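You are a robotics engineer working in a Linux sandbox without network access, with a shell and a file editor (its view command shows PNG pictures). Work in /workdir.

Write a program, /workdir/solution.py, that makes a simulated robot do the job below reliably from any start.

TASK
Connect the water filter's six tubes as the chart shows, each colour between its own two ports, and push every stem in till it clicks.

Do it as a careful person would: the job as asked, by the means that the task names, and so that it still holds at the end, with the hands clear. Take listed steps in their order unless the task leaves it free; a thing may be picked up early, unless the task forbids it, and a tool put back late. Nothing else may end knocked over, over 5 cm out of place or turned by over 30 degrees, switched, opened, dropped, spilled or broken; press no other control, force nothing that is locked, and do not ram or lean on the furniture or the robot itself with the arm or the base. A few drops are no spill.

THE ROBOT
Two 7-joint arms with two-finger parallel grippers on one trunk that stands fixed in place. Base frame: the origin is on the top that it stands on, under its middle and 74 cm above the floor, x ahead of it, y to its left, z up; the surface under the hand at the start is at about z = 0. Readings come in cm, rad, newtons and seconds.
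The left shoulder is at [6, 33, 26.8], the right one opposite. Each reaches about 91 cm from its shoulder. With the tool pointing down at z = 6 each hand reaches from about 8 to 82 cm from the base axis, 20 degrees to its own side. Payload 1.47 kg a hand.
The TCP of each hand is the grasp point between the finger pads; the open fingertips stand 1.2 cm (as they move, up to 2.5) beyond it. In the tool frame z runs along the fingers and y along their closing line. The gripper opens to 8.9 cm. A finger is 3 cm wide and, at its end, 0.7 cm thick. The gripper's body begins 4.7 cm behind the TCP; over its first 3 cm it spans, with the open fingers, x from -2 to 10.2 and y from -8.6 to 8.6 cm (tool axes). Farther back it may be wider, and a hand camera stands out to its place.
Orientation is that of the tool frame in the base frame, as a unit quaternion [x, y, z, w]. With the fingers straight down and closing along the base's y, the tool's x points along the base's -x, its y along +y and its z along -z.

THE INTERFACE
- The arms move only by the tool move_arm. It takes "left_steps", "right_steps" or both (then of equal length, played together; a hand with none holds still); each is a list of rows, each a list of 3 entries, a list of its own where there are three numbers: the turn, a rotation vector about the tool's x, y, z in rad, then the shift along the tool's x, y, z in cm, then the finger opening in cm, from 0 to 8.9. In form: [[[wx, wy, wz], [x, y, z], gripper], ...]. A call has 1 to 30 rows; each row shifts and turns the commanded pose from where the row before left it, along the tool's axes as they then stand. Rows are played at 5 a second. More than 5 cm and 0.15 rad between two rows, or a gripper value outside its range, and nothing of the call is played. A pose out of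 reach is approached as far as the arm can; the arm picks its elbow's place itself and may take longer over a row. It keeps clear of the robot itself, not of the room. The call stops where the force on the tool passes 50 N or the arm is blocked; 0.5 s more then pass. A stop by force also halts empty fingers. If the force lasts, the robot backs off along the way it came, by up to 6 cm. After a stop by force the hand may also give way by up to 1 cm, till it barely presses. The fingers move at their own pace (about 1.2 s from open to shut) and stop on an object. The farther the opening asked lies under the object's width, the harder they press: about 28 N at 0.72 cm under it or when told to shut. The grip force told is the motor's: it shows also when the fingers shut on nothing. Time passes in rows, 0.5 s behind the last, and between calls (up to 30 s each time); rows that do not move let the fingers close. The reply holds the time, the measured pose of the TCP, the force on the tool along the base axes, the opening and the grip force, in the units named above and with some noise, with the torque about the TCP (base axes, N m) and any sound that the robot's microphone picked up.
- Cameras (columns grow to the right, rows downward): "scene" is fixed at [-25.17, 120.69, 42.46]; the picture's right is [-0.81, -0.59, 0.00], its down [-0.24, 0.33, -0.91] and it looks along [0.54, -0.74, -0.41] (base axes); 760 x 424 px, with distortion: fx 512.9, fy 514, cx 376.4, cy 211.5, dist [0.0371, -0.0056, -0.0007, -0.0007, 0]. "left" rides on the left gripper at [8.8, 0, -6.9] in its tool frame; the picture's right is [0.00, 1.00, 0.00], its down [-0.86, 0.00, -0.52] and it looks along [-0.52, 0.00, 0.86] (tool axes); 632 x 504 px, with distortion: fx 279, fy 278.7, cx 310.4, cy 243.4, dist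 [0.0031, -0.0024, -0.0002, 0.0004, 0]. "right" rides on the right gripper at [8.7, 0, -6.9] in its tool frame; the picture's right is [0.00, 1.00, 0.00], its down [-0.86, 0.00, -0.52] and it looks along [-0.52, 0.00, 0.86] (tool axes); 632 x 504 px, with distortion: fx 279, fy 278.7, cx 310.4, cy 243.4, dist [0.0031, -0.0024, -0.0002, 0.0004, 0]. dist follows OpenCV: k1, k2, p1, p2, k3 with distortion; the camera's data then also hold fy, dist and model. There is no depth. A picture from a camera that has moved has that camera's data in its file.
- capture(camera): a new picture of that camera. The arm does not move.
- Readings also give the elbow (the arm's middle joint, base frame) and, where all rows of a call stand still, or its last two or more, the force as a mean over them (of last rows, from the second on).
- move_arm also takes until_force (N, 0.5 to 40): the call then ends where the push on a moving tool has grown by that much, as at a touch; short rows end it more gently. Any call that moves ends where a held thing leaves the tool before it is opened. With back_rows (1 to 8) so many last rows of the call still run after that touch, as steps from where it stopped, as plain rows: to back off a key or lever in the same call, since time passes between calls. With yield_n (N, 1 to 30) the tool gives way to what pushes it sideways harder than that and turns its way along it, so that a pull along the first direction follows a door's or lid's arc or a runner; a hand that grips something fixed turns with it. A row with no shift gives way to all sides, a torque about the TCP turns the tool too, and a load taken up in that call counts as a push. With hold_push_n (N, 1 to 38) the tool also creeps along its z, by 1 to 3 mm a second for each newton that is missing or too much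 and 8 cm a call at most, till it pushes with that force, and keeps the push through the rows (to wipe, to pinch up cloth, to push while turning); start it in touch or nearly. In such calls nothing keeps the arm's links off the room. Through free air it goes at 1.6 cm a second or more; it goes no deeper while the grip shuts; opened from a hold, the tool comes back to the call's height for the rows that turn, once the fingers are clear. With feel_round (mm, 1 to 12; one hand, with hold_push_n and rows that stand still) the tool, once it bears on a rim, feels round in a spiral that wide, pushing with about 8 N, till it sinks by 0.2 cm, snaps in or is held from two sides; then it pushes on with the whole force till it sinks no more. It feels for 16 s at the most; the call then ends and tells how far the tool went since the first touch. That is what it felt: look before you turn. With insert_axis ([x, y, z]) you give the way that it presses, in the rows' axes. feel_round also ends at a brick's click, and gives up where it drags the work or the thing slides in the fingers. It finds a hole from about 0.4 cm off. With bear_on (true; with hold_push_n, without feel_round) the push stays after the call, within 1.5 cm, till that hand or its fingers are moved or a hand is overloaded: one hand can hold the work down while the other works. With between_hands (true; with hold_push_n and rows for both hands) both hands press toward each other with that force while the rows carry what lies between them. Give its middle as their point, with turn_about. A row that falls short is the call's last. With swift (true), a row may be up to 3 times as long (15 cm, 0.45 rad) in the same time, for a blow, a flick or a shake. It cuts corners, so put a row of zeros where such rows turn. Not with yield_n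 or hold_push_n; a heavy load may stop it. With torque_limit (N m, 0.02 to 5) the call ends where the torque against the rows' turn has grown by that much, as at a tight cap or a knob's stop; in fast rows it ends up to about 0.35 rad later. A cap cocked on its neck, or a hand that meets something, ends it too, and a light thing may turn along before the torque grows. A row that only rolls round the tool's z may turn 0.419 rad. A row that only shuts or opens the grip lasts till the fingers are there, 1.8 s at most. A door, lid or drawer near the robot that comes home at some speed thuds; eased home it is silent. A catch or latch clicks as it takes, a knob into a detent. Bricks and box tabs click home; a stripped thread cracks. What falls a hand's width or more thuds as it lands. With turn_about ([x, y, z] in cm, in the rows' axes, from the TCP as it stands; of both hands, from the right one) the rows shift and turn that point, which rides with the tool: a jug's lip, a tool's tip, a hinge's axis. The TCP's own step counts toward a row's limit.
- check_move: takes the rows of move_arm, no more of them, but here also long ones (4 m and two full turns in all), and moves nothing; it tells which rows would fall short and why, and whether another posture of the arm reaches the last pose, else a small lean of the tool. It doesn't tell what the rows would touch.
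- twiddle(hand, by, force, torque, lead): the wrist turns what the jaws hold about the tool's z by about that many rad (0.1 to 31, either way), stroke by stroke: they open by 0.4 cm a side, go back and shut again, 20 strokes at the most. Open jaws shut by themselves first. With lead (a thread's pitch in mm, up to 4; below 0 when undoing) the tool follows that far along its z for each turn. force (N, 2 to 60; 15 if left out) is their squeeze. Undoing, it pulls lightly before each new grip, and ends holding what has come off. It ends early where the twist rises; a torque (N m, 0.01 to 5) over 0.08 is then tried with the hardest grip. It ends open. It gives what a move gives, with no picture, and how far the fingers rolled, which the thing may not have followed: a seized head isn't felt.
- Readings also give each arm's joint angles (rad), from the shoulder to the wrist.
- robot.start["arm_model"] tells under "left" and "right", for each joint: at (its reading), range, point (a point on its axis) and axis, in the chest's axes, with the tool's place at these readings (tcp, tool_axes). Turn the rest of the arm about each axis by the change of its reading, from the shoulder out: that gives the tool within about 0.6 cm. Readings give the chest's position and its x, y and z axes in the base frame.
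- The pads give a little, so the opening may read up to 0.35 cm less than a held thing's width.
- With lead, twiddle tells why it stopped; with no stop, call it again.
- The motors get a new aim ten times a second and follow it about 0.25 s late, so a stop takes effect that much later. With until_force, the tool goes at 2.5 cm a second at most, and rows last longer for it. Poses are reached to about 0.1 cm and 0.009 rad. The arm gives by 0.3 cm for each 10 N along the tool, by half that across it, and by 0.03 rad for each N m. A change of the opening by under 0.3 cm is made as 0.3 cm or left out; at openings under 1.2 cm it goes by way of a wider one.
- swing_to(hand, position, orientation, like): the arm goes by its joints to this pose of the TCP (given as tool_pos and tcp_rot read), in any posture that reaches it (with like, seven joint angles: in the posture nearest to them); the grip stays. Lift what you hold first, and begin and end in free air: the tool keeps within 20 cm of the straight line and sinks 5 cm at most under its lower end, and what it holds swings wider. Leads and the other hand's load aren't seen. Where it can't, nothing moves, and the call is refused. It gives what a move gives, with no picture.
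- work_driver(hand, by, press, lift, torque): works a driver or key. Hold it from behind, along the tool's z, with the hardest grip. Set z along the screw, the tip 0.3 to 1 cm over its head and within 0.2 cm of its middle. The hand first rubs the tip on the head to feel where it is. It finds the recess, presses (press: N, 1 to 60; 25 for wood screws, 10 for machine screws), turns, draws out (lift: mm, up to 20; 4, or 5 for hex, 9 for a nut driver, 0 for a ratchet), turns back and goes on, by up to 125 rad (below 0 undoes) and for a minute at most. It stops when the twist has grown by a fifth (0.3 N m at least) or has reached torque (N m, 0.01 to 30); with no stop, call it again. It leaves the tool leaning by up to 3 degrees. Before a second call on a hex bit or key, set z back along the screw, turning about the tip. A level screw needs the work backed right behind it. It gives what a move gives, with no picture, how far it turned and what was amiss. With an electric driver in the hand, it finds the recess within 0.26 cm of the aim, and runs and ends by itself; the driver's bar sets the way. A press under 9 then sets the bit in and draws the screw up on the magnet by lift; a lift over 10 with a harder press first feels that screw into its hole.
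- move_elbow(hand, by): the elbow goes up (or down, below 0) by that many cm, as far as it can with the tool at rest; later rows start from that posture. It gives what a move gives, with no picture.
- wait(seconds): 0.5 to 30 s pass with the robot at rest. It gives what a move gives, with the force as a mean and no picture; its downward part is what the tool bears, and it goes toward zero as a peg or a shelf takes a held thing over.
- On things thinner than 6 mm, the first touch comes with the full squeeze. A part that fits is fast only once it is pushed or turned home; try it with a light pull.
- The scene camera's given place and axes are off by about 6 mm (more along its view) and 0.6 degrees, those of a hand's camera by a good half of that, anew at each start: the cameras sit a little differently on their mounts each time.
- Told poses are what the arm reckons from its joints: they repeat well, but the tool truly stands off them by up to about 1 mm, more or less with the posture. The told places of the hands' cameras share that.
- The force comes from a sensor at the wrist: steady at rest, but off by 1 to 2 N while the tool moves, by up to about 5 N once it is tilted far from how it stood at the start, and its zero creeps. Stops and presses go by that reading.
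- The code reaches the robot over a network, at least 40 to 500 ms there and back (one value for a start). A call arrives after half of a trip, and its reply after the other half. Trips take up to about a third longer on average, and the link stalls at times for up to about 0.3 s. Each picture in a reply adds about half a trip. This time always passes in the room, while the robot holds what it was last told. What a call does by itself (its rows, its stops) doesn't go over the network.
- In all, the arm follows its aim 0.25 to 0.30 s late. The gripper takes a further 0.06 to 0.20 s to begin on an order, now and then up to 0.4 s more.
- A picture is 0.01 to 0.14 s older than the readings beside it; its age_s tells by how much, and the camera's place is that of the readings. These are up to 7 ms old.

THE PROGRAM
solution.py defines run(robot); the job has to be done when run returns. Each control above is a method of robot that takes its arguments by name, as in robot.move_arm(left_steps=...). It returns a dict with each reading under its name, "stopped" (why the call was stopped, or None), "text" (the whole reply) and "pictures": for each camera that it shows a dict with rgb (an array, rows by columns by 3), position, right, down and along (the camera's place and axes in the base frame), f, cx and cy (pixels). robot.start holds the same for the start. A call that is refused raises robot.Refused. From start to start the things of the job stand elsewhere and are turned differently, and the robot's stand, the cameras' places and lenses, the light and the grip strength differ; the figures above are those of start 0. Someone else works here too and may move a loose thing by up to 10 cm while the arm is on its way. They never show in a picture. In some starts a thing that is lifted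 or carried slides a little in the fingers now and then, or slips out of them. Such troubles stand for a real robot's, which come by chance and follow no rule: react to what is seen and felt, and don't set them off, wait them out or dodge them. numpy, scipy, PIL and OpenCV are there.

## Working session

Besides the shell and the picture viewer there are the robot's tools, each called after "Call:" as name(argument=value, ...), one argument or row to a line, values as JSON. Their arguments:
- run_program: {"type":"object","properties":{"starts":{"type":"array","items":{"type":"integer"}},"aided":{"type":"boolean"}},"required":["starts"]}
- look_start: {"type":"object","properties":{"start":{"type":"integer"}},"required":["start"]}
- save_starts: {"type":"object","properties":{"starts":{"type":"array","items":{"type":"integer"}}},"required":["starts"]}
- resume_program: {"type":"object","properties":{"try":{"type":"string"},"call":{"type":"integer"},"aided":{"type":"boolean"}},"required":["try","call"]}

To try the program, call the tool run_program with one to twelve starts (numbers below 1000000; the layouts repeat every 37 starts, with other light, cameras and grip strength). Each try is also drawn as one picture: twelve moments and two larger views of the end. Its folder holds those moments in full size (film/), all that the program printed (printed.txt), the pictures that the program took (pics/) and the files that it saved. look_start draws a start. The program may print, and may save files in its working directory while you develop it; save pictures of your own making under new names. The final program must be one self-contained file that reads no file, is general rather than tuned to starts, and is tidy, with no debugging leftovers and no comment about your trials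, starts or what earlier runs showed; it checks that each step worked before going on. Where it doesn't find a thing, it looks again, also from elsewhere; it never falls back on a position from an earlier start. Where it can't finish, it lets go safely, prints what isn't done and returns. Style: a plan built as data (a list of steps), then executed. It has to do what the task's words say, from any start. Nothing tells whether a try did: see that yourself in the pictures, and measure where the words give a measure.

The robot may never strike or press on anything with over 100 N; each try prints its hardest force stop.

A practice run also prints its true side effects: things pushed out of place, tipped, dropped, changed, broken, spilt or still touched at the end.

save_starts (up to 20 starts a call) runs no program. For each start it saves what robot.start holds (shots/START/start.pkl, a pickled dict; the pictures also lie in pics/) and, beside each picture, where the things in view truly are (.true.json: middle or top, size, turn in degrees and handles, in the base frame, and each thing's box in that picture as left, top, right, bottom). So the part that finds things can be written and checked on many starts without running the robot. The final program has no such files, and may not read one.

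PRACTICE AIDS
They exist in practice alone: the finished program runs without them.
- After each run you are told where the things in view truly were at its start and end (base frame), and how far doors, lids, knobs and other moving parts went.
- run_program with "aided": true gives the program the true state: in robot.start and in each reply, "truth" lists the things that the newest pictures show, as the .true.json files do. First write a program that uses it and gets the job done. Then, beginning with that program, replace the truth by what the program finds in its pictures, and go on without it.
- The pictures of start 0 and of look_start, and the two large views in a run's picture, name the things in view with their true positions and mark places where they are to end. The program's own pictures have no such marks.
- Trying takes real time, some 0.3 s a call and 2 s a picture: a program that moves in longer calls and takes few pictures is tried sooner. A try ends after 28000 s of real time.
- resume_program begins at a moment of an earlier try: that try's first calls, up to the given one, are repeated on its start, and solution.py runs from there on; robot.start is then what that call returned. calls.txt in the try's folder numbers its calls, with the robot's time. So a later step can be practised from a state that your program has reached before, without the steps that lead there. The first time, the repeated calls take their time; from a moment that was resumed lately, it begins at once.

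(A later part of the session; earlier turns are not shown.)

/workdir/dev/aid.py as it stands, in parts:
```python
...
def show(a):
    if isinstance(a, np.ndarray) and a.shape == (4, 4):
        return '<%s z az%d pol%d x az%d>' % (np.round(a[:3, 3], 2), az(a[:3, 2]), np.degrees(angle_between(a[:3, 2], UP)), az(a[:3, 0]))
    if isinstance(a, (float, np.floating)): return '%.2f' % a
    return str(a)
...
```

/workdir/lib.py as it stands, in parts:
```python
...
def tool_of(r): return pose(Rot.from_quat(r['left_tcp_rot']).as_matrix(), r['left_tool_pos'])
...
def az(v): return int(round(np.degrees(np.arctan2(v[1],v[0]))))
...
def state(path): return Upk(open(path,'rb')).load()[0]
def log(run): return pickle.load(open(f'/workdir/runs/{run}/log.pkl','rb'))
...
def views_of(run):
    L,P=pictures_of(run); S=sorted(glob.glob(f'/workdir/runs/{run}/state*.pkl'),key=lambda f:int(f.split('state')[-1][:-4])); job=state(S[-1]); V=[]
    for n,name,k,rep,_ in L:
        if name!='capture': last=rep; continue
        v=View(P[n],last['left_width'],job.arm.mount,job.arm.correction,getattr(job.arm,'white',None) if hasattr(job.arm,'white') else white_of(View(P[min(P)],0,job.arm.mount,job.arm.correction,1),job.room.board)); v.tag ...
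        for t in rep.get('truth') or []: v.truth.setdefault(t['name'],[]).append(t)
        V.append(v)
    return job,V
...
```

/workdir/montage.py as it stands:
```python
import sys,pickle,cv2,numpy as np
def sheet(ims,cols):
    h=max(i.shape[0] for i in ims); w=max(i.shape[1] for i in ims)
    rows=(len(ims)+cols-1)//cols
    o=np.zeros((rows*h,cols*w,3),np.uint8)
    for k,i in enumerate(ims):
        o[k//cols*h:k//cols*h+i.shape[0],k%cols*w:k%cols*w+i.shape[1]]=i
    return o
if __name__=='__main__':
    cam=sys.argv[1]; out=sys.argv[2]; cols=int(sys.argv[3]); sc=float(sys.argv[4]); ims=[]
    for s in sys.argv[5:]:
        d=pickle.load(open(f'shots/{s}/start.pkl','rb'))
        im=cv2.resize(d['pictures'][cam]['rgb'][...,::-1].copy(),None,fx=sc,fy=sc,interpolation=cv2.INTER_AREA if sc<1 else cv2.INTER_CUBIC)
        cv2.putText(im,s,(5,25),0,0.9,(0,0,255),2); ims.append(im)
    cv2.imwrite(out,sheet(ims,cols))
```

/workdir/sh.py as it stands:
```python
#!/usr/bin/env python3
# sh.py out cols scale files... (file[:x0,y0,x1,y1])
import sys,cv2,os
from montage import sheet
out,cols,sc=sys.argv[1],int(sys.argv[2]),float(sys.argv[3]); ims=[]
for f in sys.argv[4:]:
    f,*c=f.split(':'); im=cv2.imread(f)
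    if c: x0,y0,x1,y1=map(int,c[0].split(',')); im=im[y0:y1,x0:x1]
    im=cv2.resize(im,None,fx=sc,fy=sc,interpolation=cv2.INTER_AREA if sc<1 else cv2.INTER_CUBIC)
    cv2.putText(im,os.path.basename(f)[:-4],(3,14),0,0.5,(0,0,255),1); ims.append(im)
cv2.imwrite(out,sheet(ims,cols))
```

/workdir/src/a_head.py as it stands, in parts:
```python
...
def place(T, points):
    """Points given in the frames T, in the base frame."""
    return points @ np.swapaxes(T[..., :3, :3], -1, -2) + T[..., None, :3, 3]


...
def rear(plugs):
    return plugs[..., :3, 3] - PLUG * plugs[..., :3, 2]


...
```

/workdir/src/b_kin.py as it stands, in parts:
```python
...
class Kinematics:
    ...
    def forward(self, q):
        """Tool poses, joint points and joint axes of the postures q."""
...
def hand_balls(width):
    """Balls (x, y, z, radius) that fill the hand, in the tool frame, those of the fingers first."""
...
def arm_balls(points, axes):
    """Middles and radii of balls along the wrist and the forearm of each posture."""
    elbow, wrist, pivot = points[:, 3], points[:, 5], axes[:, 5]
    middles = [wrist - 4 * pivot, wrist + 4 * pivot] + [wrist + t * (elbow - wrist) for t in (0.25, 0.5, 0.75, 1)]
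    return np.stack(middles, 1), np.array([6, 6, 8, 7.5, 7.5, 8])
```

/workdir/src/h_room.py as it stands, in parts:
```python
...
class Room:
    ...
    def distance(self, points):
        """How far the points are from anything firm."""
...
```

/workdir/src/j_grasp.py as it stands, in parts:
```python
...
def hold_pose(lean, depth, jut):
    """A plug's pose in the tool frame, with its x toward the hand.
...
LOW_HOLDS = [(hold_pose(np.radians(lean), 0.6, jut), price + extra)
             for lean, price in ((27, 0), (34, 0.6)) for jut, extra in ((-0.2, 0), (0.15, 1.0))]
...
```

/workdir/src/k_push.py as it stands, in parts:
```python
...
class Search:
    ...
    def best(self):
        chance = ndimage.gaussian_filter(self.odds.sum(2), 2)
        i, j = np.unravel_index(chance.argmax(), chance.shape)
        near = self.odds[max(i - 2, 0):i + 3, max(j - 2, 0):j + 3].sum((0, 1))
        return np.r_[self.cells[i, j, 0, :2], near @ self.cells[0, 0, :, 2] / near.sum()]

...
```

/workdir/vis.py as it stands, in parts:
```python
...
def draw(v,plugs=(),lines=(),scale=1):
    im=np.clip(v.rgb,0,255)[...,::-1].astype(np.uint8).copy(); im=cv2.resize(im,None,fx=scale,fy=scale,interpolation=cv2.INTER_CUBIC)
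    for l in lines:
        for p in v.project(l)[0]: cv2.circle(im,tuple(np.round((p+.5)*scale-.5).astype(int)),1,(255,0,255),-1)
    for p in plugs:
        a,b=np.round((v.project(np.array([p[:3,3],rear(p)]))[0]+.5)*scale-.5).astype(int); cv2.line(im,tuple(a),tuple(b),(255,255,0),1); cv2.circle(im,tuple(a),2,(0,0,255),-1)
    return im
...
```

View /workdir/v/a.png

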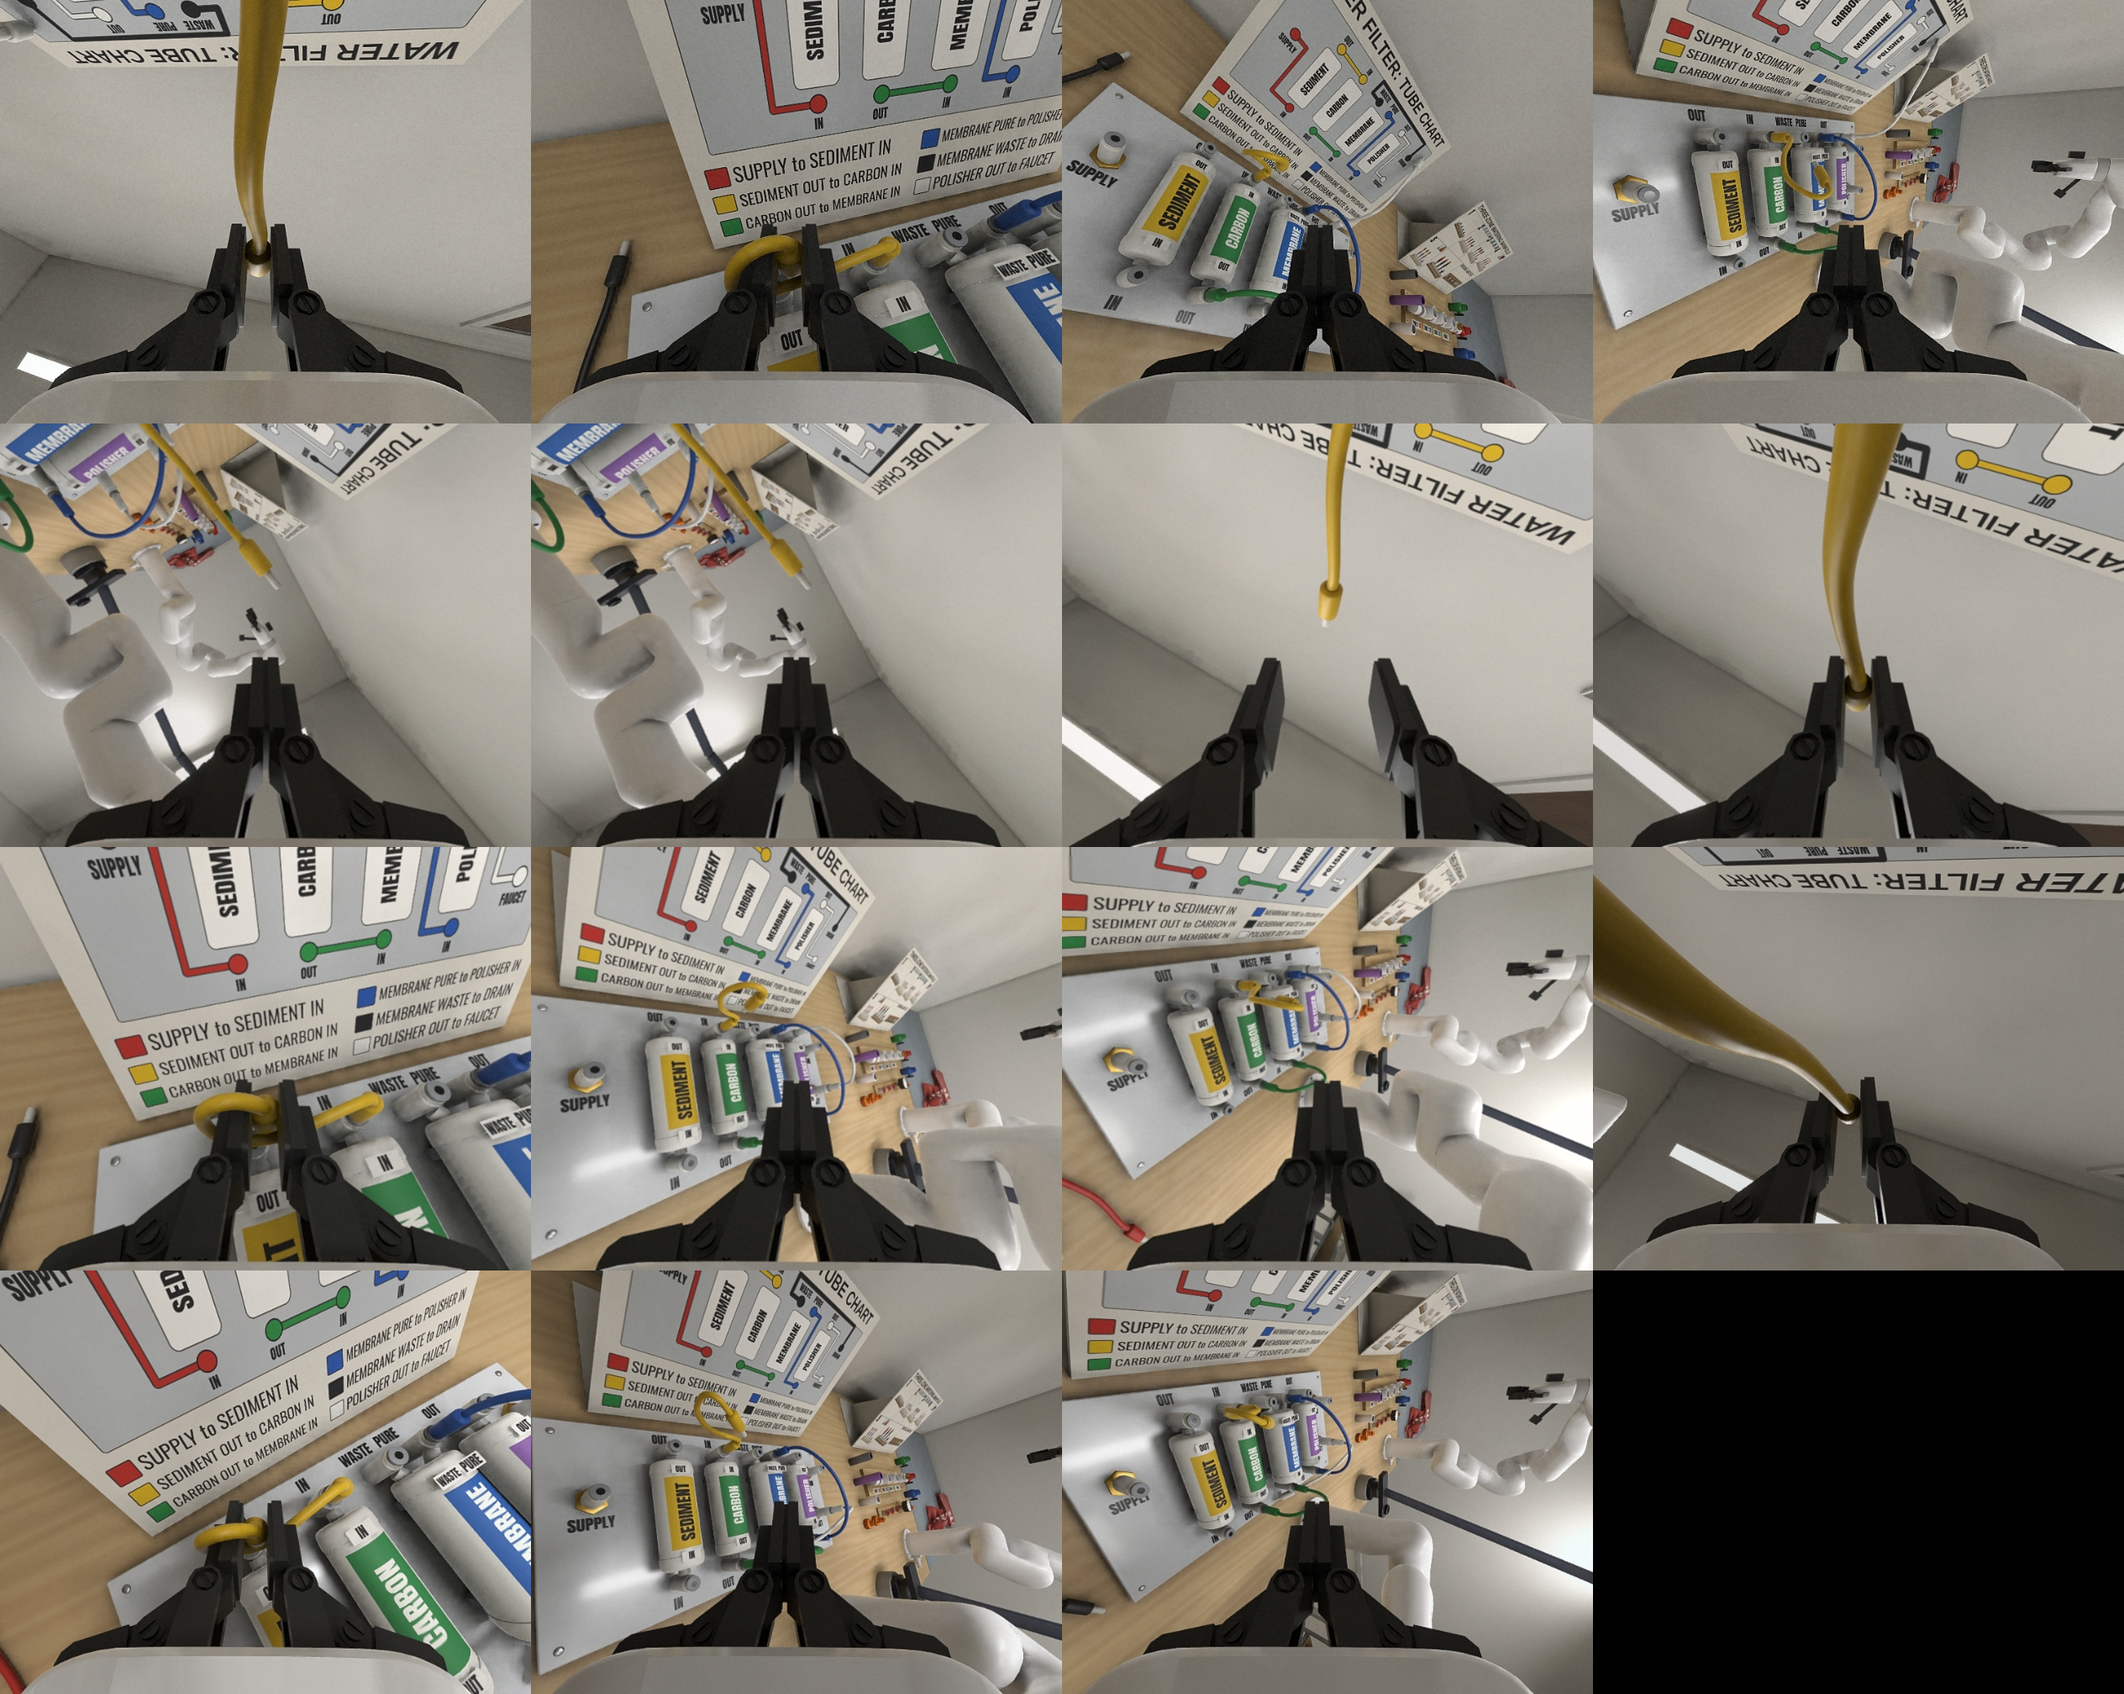

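```bash
cd /workdir; cat > t12.py <<'EOF'
from lib import *
import re
def path(run,a,b,hold):
    for n,name,k,rep,_ in log(run):
        if a<=n<=b and name in('swing_to','move_arm'):
            p=tool_of(rep)@hold; print(n,name,show(p),'rear',rear(p),np.array(rep['left_joint angles']),np.array(rep['left_wrist_force']),rep['left_width'],rep['clock'])
H=hold_pose(np.radians(-62),1.5,.2)
path('016_start0',455,468,H); print(); path('016_start0',93,107,H); print()
path('016_start24',660,673,hold_pose(np.radians(32),1.7,.2)); print()
path('016_start21',396,410,LOW_HOLDS[2][0])
for r in sorted(glob.glob('runs/016*')):
    t=open(r+'/notes.txt').read(); job=state(sorted(glob.glob(r+'/state*.pkl'))[-1]); out=[]
    for c in('white','blue','black','red'):
        f=re.findall(r'first %s ([a-z ]+) [\d.]+ [\d.]+ <.*?> <.*?> <.*?x az(-?\d+)>'%c,t)
        g=re.findall(r'free %s <\[(.*?)\] z az(-?\d+) pol(\d+)[^\n]*\n(?!  free)'%c,t)
        if f and g:
            p=np.array(g[0][0].split(),float)-job.room.ports[f[-1][0]]
            out.append('%s hand %4s hang %4d r %2.0f z %2.0f pol %3s'%(c,f[-1][1],az(p),np.hypot(*p[:2]),p[2]+6.25,g[0][2]))
    print(r[9:].ljust(8),' | '.join(out))
EOF
python3 t12.py
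```

```text
455 move_arm <[41.05 51.52 30.41] z az-60 pol7 x az167> rear [40.77 52.   26.05] [-1.12  0.16 -0.12  2.74  1.74  1.96  0.16] [-1.3  0.8 -0.7] 2.6 750.6
456 move_arm <[41.05 51.51 30.41] z az-60 pol7 x az167> rear [40.77 51.99 26.05] [-1.12  0.16 -0.12  2.74  1.74  1.96  0.16] [-1.3  0.7 -0.6] 1.36 751.8
458 swing_to <[40.95 50.18 29.41] z az-90 pol26 x az168> rear [40.95 52.12 25.46] [-1.25  0.21 -0.    2.62  1.58  1.93 -0.14] [-1.3  0.9 -0.4] 1.39 753.2
459 swing_to <[41.33 48.55 27.95] z az-96 pol45 x az169> rear [41.67 51.66 24.86] [-1.22  0.21 -0.01  2.54  1.49  1.88 -0.41] [-1.3  0.5 -0.4] 1.39 754.6
460 swing_to <[41.89 47.93 25.93] z az-99 pol64 x az169> rear [42.52 51.86 24.04] [-1.19  0.21 -0.    2.46  1.41  1.81 -0.68] [-1.4  0.5 -0.8] 1.39 755.7
461 swing_to <[42.38 48.29 23.48] z az-100 pol83 x az169> rear [43.16 52.59 22.97] [-1.16  0.19 -0.    2.41  1.35  1.72 -0.92] [-1.2  0.2 -0.7] 1.39 756.9
462 swing_to <[42.62 49.55 20.91] z az-102 pol102 x az169> rear [43.48 53.75 21.88] [-1.13  0.15 -0.01  2.37  1.3   1.6  -1.16] [-1.2  0.  -0.7] 1.39 758.0
463 swing_to <[42.76 51.54 18.14] z az-102 pol122 x az168> rear [43.54 55.18 20.47] [-1.11  0.11 -0.01  2.38  1.27  1.46 -1.43] [-1.  -0.3 -0.6] 1.39 759.2
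464 swing_to <[42.59 54.47 15.16] z az-103 pol141 x az167> rear [43.2  57.15 18.6 ] [-1.09  0.09 -0.01  2.4   1.28  1.32 -1.74] [-0.9 -0.5 -0.6] 1.39 760.4
465 swing_to <[41.56 57.38 12.04] z az-103 pol160 x az166> rear [41.9  58.79 16.19] [-1.09  0.06 -0.02  2.46  1.33  1.18 -2.09] [-0.9 -3.7 -0.4] 1.39 761.6
466 swing_to <[40.05 59.56  7.76] z az-76 pol178 x az164> rear [40.03 59.64 12.15] [-1.09  0.1  -0.04  2.54  1.45  1.09 -2.56] [  1.7 -13.6   2.6] 1.39 763.1

93 move_arm <[23.42 44.95 30.57] z az96 pol7 x az-49> rear [23.48 44.36 26.21] [ 0.34  0.32 -0.02  2.43 -0.71  2.26 -0.36] [-0.9  0.2 -0.1] 2.6 158.2
94 move_arm <[22.17 46.31 30.36] z az96 pol7 x az-49> rear [22.22 45.72 26.  ] [ 0.33  0.3  -0.03  2.48 -0.73  2.23 -0.35] [-0.9  0.1  0. ] 2.6 159.9
95 move_arm <[22.17 46.31 30.36] z az95 pol7 x az-49> rear [22.23 45.71 26.  ] [ 0.33  0.29 -0.03  2.48 -0.73  2.23 -0.35] [-0.8  0.1  0. ] 1.39 161.2
97 swing_to <[21.95 49.05 29.36] z az96 pol27 x az-46> rear [22.17 47.01 25.47] [ 0.29  0.02 -0.    2.55 -0.76  2.08 -0.65] [-0.8  0.   0.1] 1.39 162.6
98 swing_to <[21.71 51.68 27.7 ] z az96 pol46 x az-39> rear [22.05 48.51 24.68] [ 0.35 -0.22 -0.15  2.59 -0.78  1.96 -0.93] [-0.3  0.2  0.1] 1.39 163.8
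99 swing_to <[21.58 53.99 25.37] z az96 pol65 x az-25> rear [22.   50.   23.55] [ 0.3  -0.41 -0.26  2.6  -0.77  1.84 -1.21] [-0.3 -0.1  0.3] 1.39 165.0
100 swing_to <[21.56 55.61 22.58] z az96 pol84 x az-2> rear [22.   51.25 22.18] [ 0.31 -0.52 -0.45  2.56 -0.73  1.75 -1.48] [-0.1  0.2  0.5] 1.39 166.2
101 swing_to <[21.67 56.54 19.4 ] z az96 pol104 x az25> rear [22.09 52.29 20.47] [ 0.37 -0.56 -0.7   2.48 -0.67  1.69 -1.74] [0.1 0.2 0.2] 1.39 167.3
102 swing_to <[21.78 56.69 16.26] z az96 pol122 x az43> rear [22.14 53.   18.65] [ 0.49 -0.55 -1.    2.39 -0.57  1.66 -1.99] [0.3 0.4 0.1] 1.39 168.5
103 swing_to <[22.   56.09 13.19] z az95 pol141 x az53> rear [22.26 53.37 16.64] [ 0.76 -0.67 -1.39  2.26 -0.52  1.73 -2.14] [ 0.2  0.5 -0.2] 1.39 169.8
104 swing_to <[22.28 54.81 10.48] z az95 pol160 x az59> rear [22.42 53.37 14.64] [ 0.95 -0.9  -1.64  2.11 -0.49  1.85 -2.22] [ 0.1  0.6 -0.2] 1.39 171.0
105 swing_to <[22.51 53.07  7.82] z az-95 pol179 x az60> rear [22.51 53.08 12.22] [ 1.09 -1.09 -1.84  1.96 -0.43  1.96 -2.34] [ 0.   0.9 -0.4] 1.39 172.1

660 move_arm <[18.05 42.8  25.52] z az-89 pol77 x az174> rear [17.98 47.09 24.56] [-1.01  0.08 -0.63  2.4   0.51  2.13  2.4 ] [-0.6  0.   1.5] 4.4 1058.7
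663 move_arm <[21.73 42.45 23.49] z az-89 pol77 x az174> rear [21.66 46.75 22.54] [-0.85  0.13 -0.69  2.42  0.62  2.06  2.4 ] [-0.5 -0.2  1.4] 2.6 1061.7
664 move_arm <[23.23 42.27 22.64] z az-89 pol77 x az174> rear [23.16 46.57 21.69] [-0.83  0.15 -0.67  2.43  0.66  2.04  2.4 ] [-0.7 -0.1  1.5] 2.6 1063.4
665 move_arm <[23.23 42.29 22.68] z az-89 pol77 x az174> rear [23.17 46.58 21.7 ] [-0.83  0.16 -0.67  2.43  0.66  2.04  2.39] [-0.6  0.   1.6] 1.36 1064.8
667 swing_to <[24.88 45.98 25.8 ] z az-103 pol82 x az165> rear [25.87 50.23 25.19] [-0.78  0.34 -0.61  2.13  0.68  2.26  2.13] [-0.8  0.1  0.9] 1.36 1066.2
668 swing_to <[25.27 48.56 25.96] z az-117 pol87 x az153> rear [27.25 52.48 25.73] [-0.79  0.52 -0.51  1.87  0.62  2.42  1.82] [-5.2  1.4 -8.4] 1.36 1067.4
669 swing_to <[24.96 50.93 25.04] z az-128 pol92 x az141> rear [27.69 54.38 25.24] [-0.84  0.66 -0.37  1.65  0.5   2.51  1.55] [-21.1   2.3 -26.8] 1.36 1068.6
670 swing_to <[24.4  52.13 23.7 ] z az-134 pol94 x az135> rear [27.43 55.3  24.02] [-0.85  0.74 -0.31  1.55  0.42  2.54  1.42] [-10.2  -0.1  -8.3] 1.36 1069.8
671 move_arm <[23.93 52.13 25.79] z az-133 pol91 x az137> rear [26.93 55.35 25.91] [-0.85  0.72 -0.34  1.56  0.43  2.58  1.46] [-23.8   1.3 -33. ] 1.36 1071.5
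672 move_arm <[24.62 52.1  26.5 ] z az-135 pol96 x az133> rear [27.7  55.2  27.01] [-0.84  0.68 -0.31  1.54  0.42  2.57  1.42] [-1.6  0.3 -0.7] 2.12 1073.1
673 move_arm <[23.13 53.47 28.5 ] z az-135 pol97 x az133> rear [26.2  56.57 29.04] [-0.88  0.67 -0.32  1.49  0.38  2.63  1.4 ] [-0.4 -0.2  1.5] 1.96 1074.2

396 move_arm <[39.83 52.98  5.34] z az62 pol179 x az-60> rear [39.81 52.93  9.74] [-0.24  0.11  0.03  2.37 -0.7   0.99 -0.75] [-5.3  0.2 16.4] 1.36 625.8
397 move_arm <[39.83 53.    5.34] z az68 pol179 x az-59> rear [39.8  52.93  9.74] [-0.24  0.12  0.03  2.37 -0.7   1.   -0.74] [-6.4  0.6 22.9] 1.36 627.4
398 move_arm <[39.82 53.1   4.67] z az70 pol178 x az-60> rear [39.79 53.03  9.07] [-0.24  0.13  0.03  2.37 -0.72  0.98 -0.74] [-3.9  1.4 16.1] 1.36 629.0
399 move_arm <[39.82 53.09  4.65] z az49 pol179 x az-60> rear [39.78 53.05  9.05] [-0.24  0.12  0.03  2.38 -0.72  0.97 -0.74] [-0.1  2.9  6.4] 1.36 630.0
401 move_arm <[39.82 53.08  4.65] z az49 pol179 x az-60> rear [39.78 53.04  9.05] [-0.24  0.12  0.03  2.38 -0.72  0.97 -0.74] [-0.1  0.2  0.4] 1.96 631.5
402 move_arm <[42.59 47.73 10.33] z az-2 pol179 x az-60> rear [42.56 47.73 14.73] [-0.16  0.07  0.1   2.25 -0.58  1.18 -0.78] [ 0.  -0.1  0.1] 1.96 633.7
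403 move_arm <[42.59 47.75 10.32] z az-2 pol179 x az-60> rear [42.56 47.75 14.72] [-0.16  0.07  0.1   2.25 -0.58  1.18 -0.78] [-0.1  0.   0.2] 0.0 635.4
404 swing_to <[47.42 45.98 29.32] z az-178 pol132 x az-94> rear [50.66 46.11 32.29] [ 0.01  0.45  0.07  1.31 -0.61  2.08 -1.97] [-0.2  0.   0.2] 0.0 638.7
405 swing_to <[47.14 45.79 29.51] z az-178 pol131 x az-94> rear [50.42 45.91 32.44] [ 0.02  0.45  0.07  1.31 -0.61  2.09 -1.98] [-0.1  0.   0.3] 0.0 640.6
406 swing_to <[41.78 42.04 30.13] z az58 pol132 x az-25> rear [40.04 39.29 33.1 ] [ 0.15 -0.16  0.17  2.07 -0.71  1.73  0.26] [0.  0.2 0.4] 0.0 643.9
409 swing_to <[47.04 45.65 30.24] z az96 pol132 x az13> rear [47.41 42.42 33.21] [ 0.05  0.45  0.03  1.26 -0.56  2.15  0.5 ] [ 0.  -0.1  0.3] 0.0 648.4
410 swing_to <[36.44 54.21 47.68] z az49 pol143 x az35> rear [34.74 52.24 51.23] [ 0.55 -0.29 -0.76  1.35 -0.36  2.01  0.35] [0.  0.1 0.2] 0.0 650.2
start0   white hand   90 hang  111 r  4 z 32 pol  29 | blue hand   60 hang  -97 r 24 z  7 pol 122 | black hand  -90 hang   83 r 24 z  7 pol 120 | red hand  150 hang  -54 r 18 z 25 pol  68
start1   blue hand   60 hang -119 r 24 z  7 pol 130 | black hand  -60 hang  131 r 25 z 13 pol 118 | red hand  150 hang  -44 r 18 z 25 pol  78
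start13  white hand   90 hang  -21 r 19 z 21 pol  85 | blue hand   60 hang -124 r 24 z 11 pol 124 | black hand -105 hang   84 r 24 z  8 pol 124 | red hand  150 hang   11 r 18 z 24 pol  71
start2   white hand   60 hang  -62 r 20 z 21 pol  82 | blue hand   60 hang -121 r 24 z 10 pol 121 | black hand  -90 hang   70 r 23 z  7 pol 138 | red hand  150 hang  -28 r 20 z 21 pol  82
start21  blue hand   60 hang -120 r 24 z  7 pol 125 | black hand  -60 hang  123 r 24 z 12 pol 113 | red hand  150 hang  -21 r 19 z 23 pol  75
start24  white hand   60 hang  120 r  9 z 30 pol  27 | blue hand   60 hang -127 r 24 z  9 pol 129 | black hand  -90 hang   69 r 24 z  6 pol 134 | red hand  150 hang  -88 r 18 z 22 pol  80
start35  white hand   60 hang  -42 r 19 z 21 pol  85 | blue hand   60 hang -123 r 24 z 10 pol 120 | black hand  -90 hang   87 r 24 z  8 pol 122 | red hand  150 hang  -15 r 18 z 24 pol  72
start5   white hand   60 hang  157 r  7 z 31 pol  25 | blue hand   60 hang -123 r 24 z 10 pol 120 | black hand -105 hang   67 r 18 z -0 pol 173 | red hand  150 hang   -5 r 18 z 24 pol  69
start7   white hand  -45 hang  152 r 13 z 31 pol  11 | blue hand   60 hang -115 r 24 z  8 pol 126 | black hand  -90 hang   70 r 24 z  7 pol 129 | red hand  150 hang  171 r 16 z 26 pol  68
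start9   white hand   60 hang  -47 r 20 z 21 pol  85 | blue hand   60 hang -124 r 25 z 10 pol 127 | black hand  -90 hang   73 r 24 z  6 pol 133 | red hand  150 hang  -37 r 19 z 22 pol  73
```

```bash
cd /workdir; cat > t13.py <<'EOF'
from lib import *
for r in sorted(glob.glob('runs/016*')):
    job=state(sorted(glob.glob(r+'/state*.pkl'))[-1]); inv=np.linalg.inv(job.room.board); K=job.arm.kinematics; best=(0,0)
    for n,name,k,rep,_ in log(r[5:]):
        if name not in('swing_to','move_arm'): continue
        q=np.array(rep['left_joint angles']); T,pts,ax=K.forward(q[None]); b=hand_balls(rep['left_width']); m,rad=arm_balls(pts,ax)
        P=np.r_[place(tool_of(rep),b[:,:3]),m[0]]; R=np.r_[b[:,3],rad]; L=place(inv,P); i=(L[:,0]+R).argmax()
        if rep['stopped'] and 'until_force' not in k and 'left the tool' not in rep['stopped']:
            d=job.room.distance(P)-R
            print(r[9:],n,k['tag'],rep['stopped'][20:60],'maxx %.1f'%(L[i,0]+R[i]),'ball',i,len(b),L[i],'room %.1f'%d.min(),d.argmin(),L[d.argmin()],rep['left_wrist_force'])
        elif L[i,0]+R[i]>best[0]: best=(round(L[i,0]+R[i],1),n,i,L[i])
    print(r,'board',job.room.board[:2,3],az(job.room.board[:3,0]),'chart',(inv@job.room.chart)[:2,3],'free max x',best)
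EOF
python3 t13.py; python3 sh.py v/a.png 2 1.3 shots/0/pics/*scene.png shots/5/pics/*scene.png
```

```text
start0 506 find_free yellow carbon in  the force on the tool passed its limit  maxx 4.3 ball 50 57 [ 2.08 19.36 31.09] room 11.4 0 [ 2.1  11.53 18.18] [4.1, -7.1, -11.8]
start0 507 find_free yellow carbon in  the force on the tool passed its limit  maxx 3.3 ball 50 57 [ 1.06 21.82 31.71] room 13.7 0 [-0.09 11.81 20.51] [-2.2, 1.8, 0.2]
runs/016_start0 board [31.1  48.03] 0 chart [14.75 -3.35] free max x (np.float64(39.5), 245, np.int64(56), array([ 33.9 , -36.64,  46.41]))
start1 369 find_free yellow carbon in  the arm was blocked (hand on something  maxx 42.9 ball 56 57 [ 37.33 -19.84  51.54] room 5.3 29 [26.33 -7.5  32.72] [-0.1, -0.7, -0.6]
start1 370 find_free yellow carbon in  the arm was blocked (hand on something  maxx 42.9 ball 56 57 [ 37.32 -19.86  51.56] room 5.4 29 [26.24 -7.53 32.78] [0.2, -0.7, -0.5]
start1 374 find_free yellow carbon in  the arm was blocked; the commanded pose maxx 43.0 ball 56 57 [ 37.39 -18.84  52.61] room 6.8 50 [31.7  -3.32 36.61] [0.4, -0.4, -0.5]
runs/016_start1 board [31.14 48.01] 0 chart [15.4 -0. ] free max x (np.float64(40.4), 189, np.int64(56), array([ 34.75, -35.5 ,  50.75]))
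runs/016_start13 board [36.25 48.09] 0 chart [15.25  2.15] free max x (np.float64(42.6), 458, np.int64(56), array([ 36.99, -19.92,  51.87]))
start2 484 find_free yellow carbon in  the force on the tool passed its limit  maxx 1.7 ball 50 57 [-0.49 21.85 31.91] room 14.1 0 [-1.14 11.53 20.96] [-2.4, 0.5, -0.1]
runs/016_start2 board [31.26 48.04] 0 chart [14.35  1.2 ] free max x (np.float64(40.1), 419, np.int64(56), array([ 34.45, -23.59,  52.  ]))
start21 404 find_free yellow carbon in  the arm was blocked (hand on something  maxx 41.5 ball 56 57 [ 35.94 -19.6   51.12] room 5.9 29 [25.12 -7.29 32.18] [-0.2, 0.0, 0.2]
start21 405 find_free yellow carbon in  the arm was blocked (hand on something  maxx 41.5 ball 56 57 [ 35.89 -19.88  51.03] room 6.1 29 [24.86 -7.51 32.25] [-0.1, 0.0, 0.3]
start21 409 find_free yellow carbon in  the arm was blocked; the commanded pose maxx 41.6 ball 56 57 [ 36.04 -19.36  52.05] room 6.3 50 [30.37 -3.63 36.24] [0.0, -0.1, 0.3]
start21 474  ft hand): the arm was blocked (hand on s maxx 6.7 ball 3 57 [ 6.33 11.09 16.61] room 7.9 0 [ 5.04 11.81 14.72] [0.6, -1.5, 0.0]
runs/016_start21 board [31.26 48.08] 0 chart [15.4 -0.7] free max x (np.float64(36.9), 153, np.int64(56), array([ 31.28, -31.4 ,  42.24]))
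start24 552 look_across black  the force on the tool passed its limit  maxx 38.8 ball 14 57 [38.39  7.99 62.82] room 25.9 62 [-19.03 -13.25  55.79] [-1.8, 0.5, 2.1]
start24 670   the force on the tool passed its limit  maxx 10.3 ball 57 57 [ 4.33 31.97 29.82] room 8.9 47 [-1.03 20.73 21.52] [-10.2, -0.1, -8.3]
runs/016_start24 board [31.29 48.07] 0 chart [15.4  0.6] free max x (np.float64(39.5), 401, np.int64(56), array([ 33.91, -23.58,  51.8 ]))
runs/016_start35 board [31.15 48.08] 0 chart [14.59 -3.  ] free max x (np.float64(39.3), 74, np.int64(56), array([33.72,  4.06, 45.85]))
runs/016_start5 board [36.26 47.99] 0 chart [14.9 -2.4] free max x (np.float64(39.8), 427, np.int64(56), array([ 34.22, -23.97,  51.75]))
runs/016_start7 board [31.35 48.  ] 0 chart [15.25  1.2 ] free max x (np.float64(42.1), 219, np.int64(56), array([36.53,  8.77, 42.46]))
start9 235 insert polisher out ft hand): the force on the tool passed i maxx 25.9 ball 56 57 [20.31  2.34 33.18] room -0.3 4 [  7.88 -11.9    8.38] [3.7, -0.8, -5.0]
start9 583 find_free black drain  the arm was blocked (hand on something  maxx 41.1 ball 56 57 [35.5  -9.49 59.82] room 7.7 29 [27.42 -9.   36.12] [0.9, -0.2, -0.8]
runs/016_start9 board [31.27 48.11] 0 chart [14.85  0.  ] free max x (np.float64(36.8), 80, np.int64(56), array([31.23,  5.1 , 40.47]))
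```

View /workdir/v/a.png

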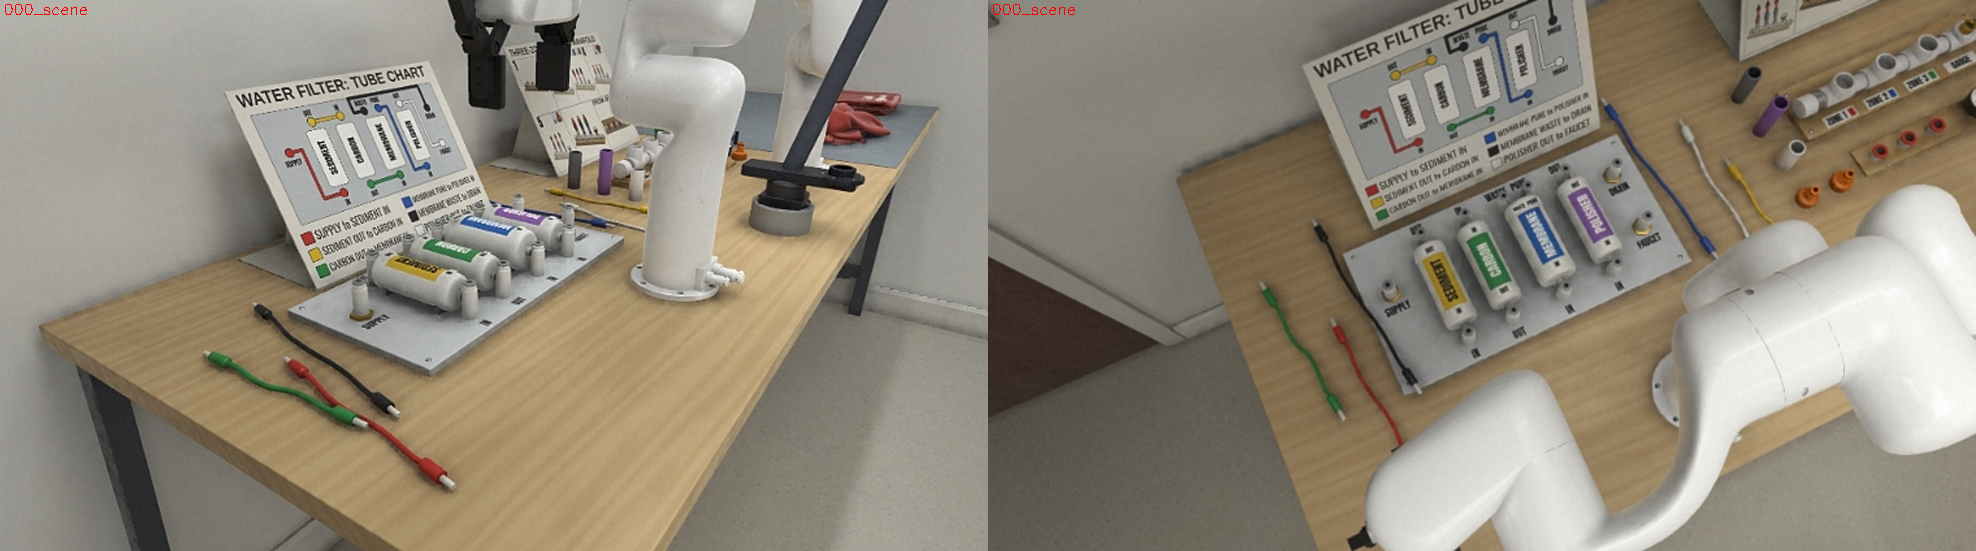

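```bash
cd /workdir; grep -h HEARD runs/016*/notes.txt | cut -d' ' -f3- | sort | uniq -c; grep -n "HEARD" runs/016_start24/notes.txt | tail -5; cat > t14.py <<'EOF'
from vis import *
ims=[]
for r,a,b in [('016_start0',208,243),('016_start7',203,216),('016_start24',165,183)]:
    job,V=views_of(r); last=None
    for v in V:
        if a<=v.n<=b and (last is None or np.linalg.norm(last-v.eye)>1):
            im=draw(v)[:400]; cv2.putText(im,'%s %d %s'%(r[9:],v.n,v.tag),(5,15),0,.5,(0,0,255)); ims.append(im); last=v.eye
cv2.imwrite('v/a.png',sheet(ims,4)); print(len(ims))
EOF
python3 t14.py
```

```text
    112 snap
      4 thud
257:HEARD 503 snap
277:HEARD 538 snap
310:HEARD 608 snap
326:HEARD 641 snap
368:HEARD 727 snap
14
```

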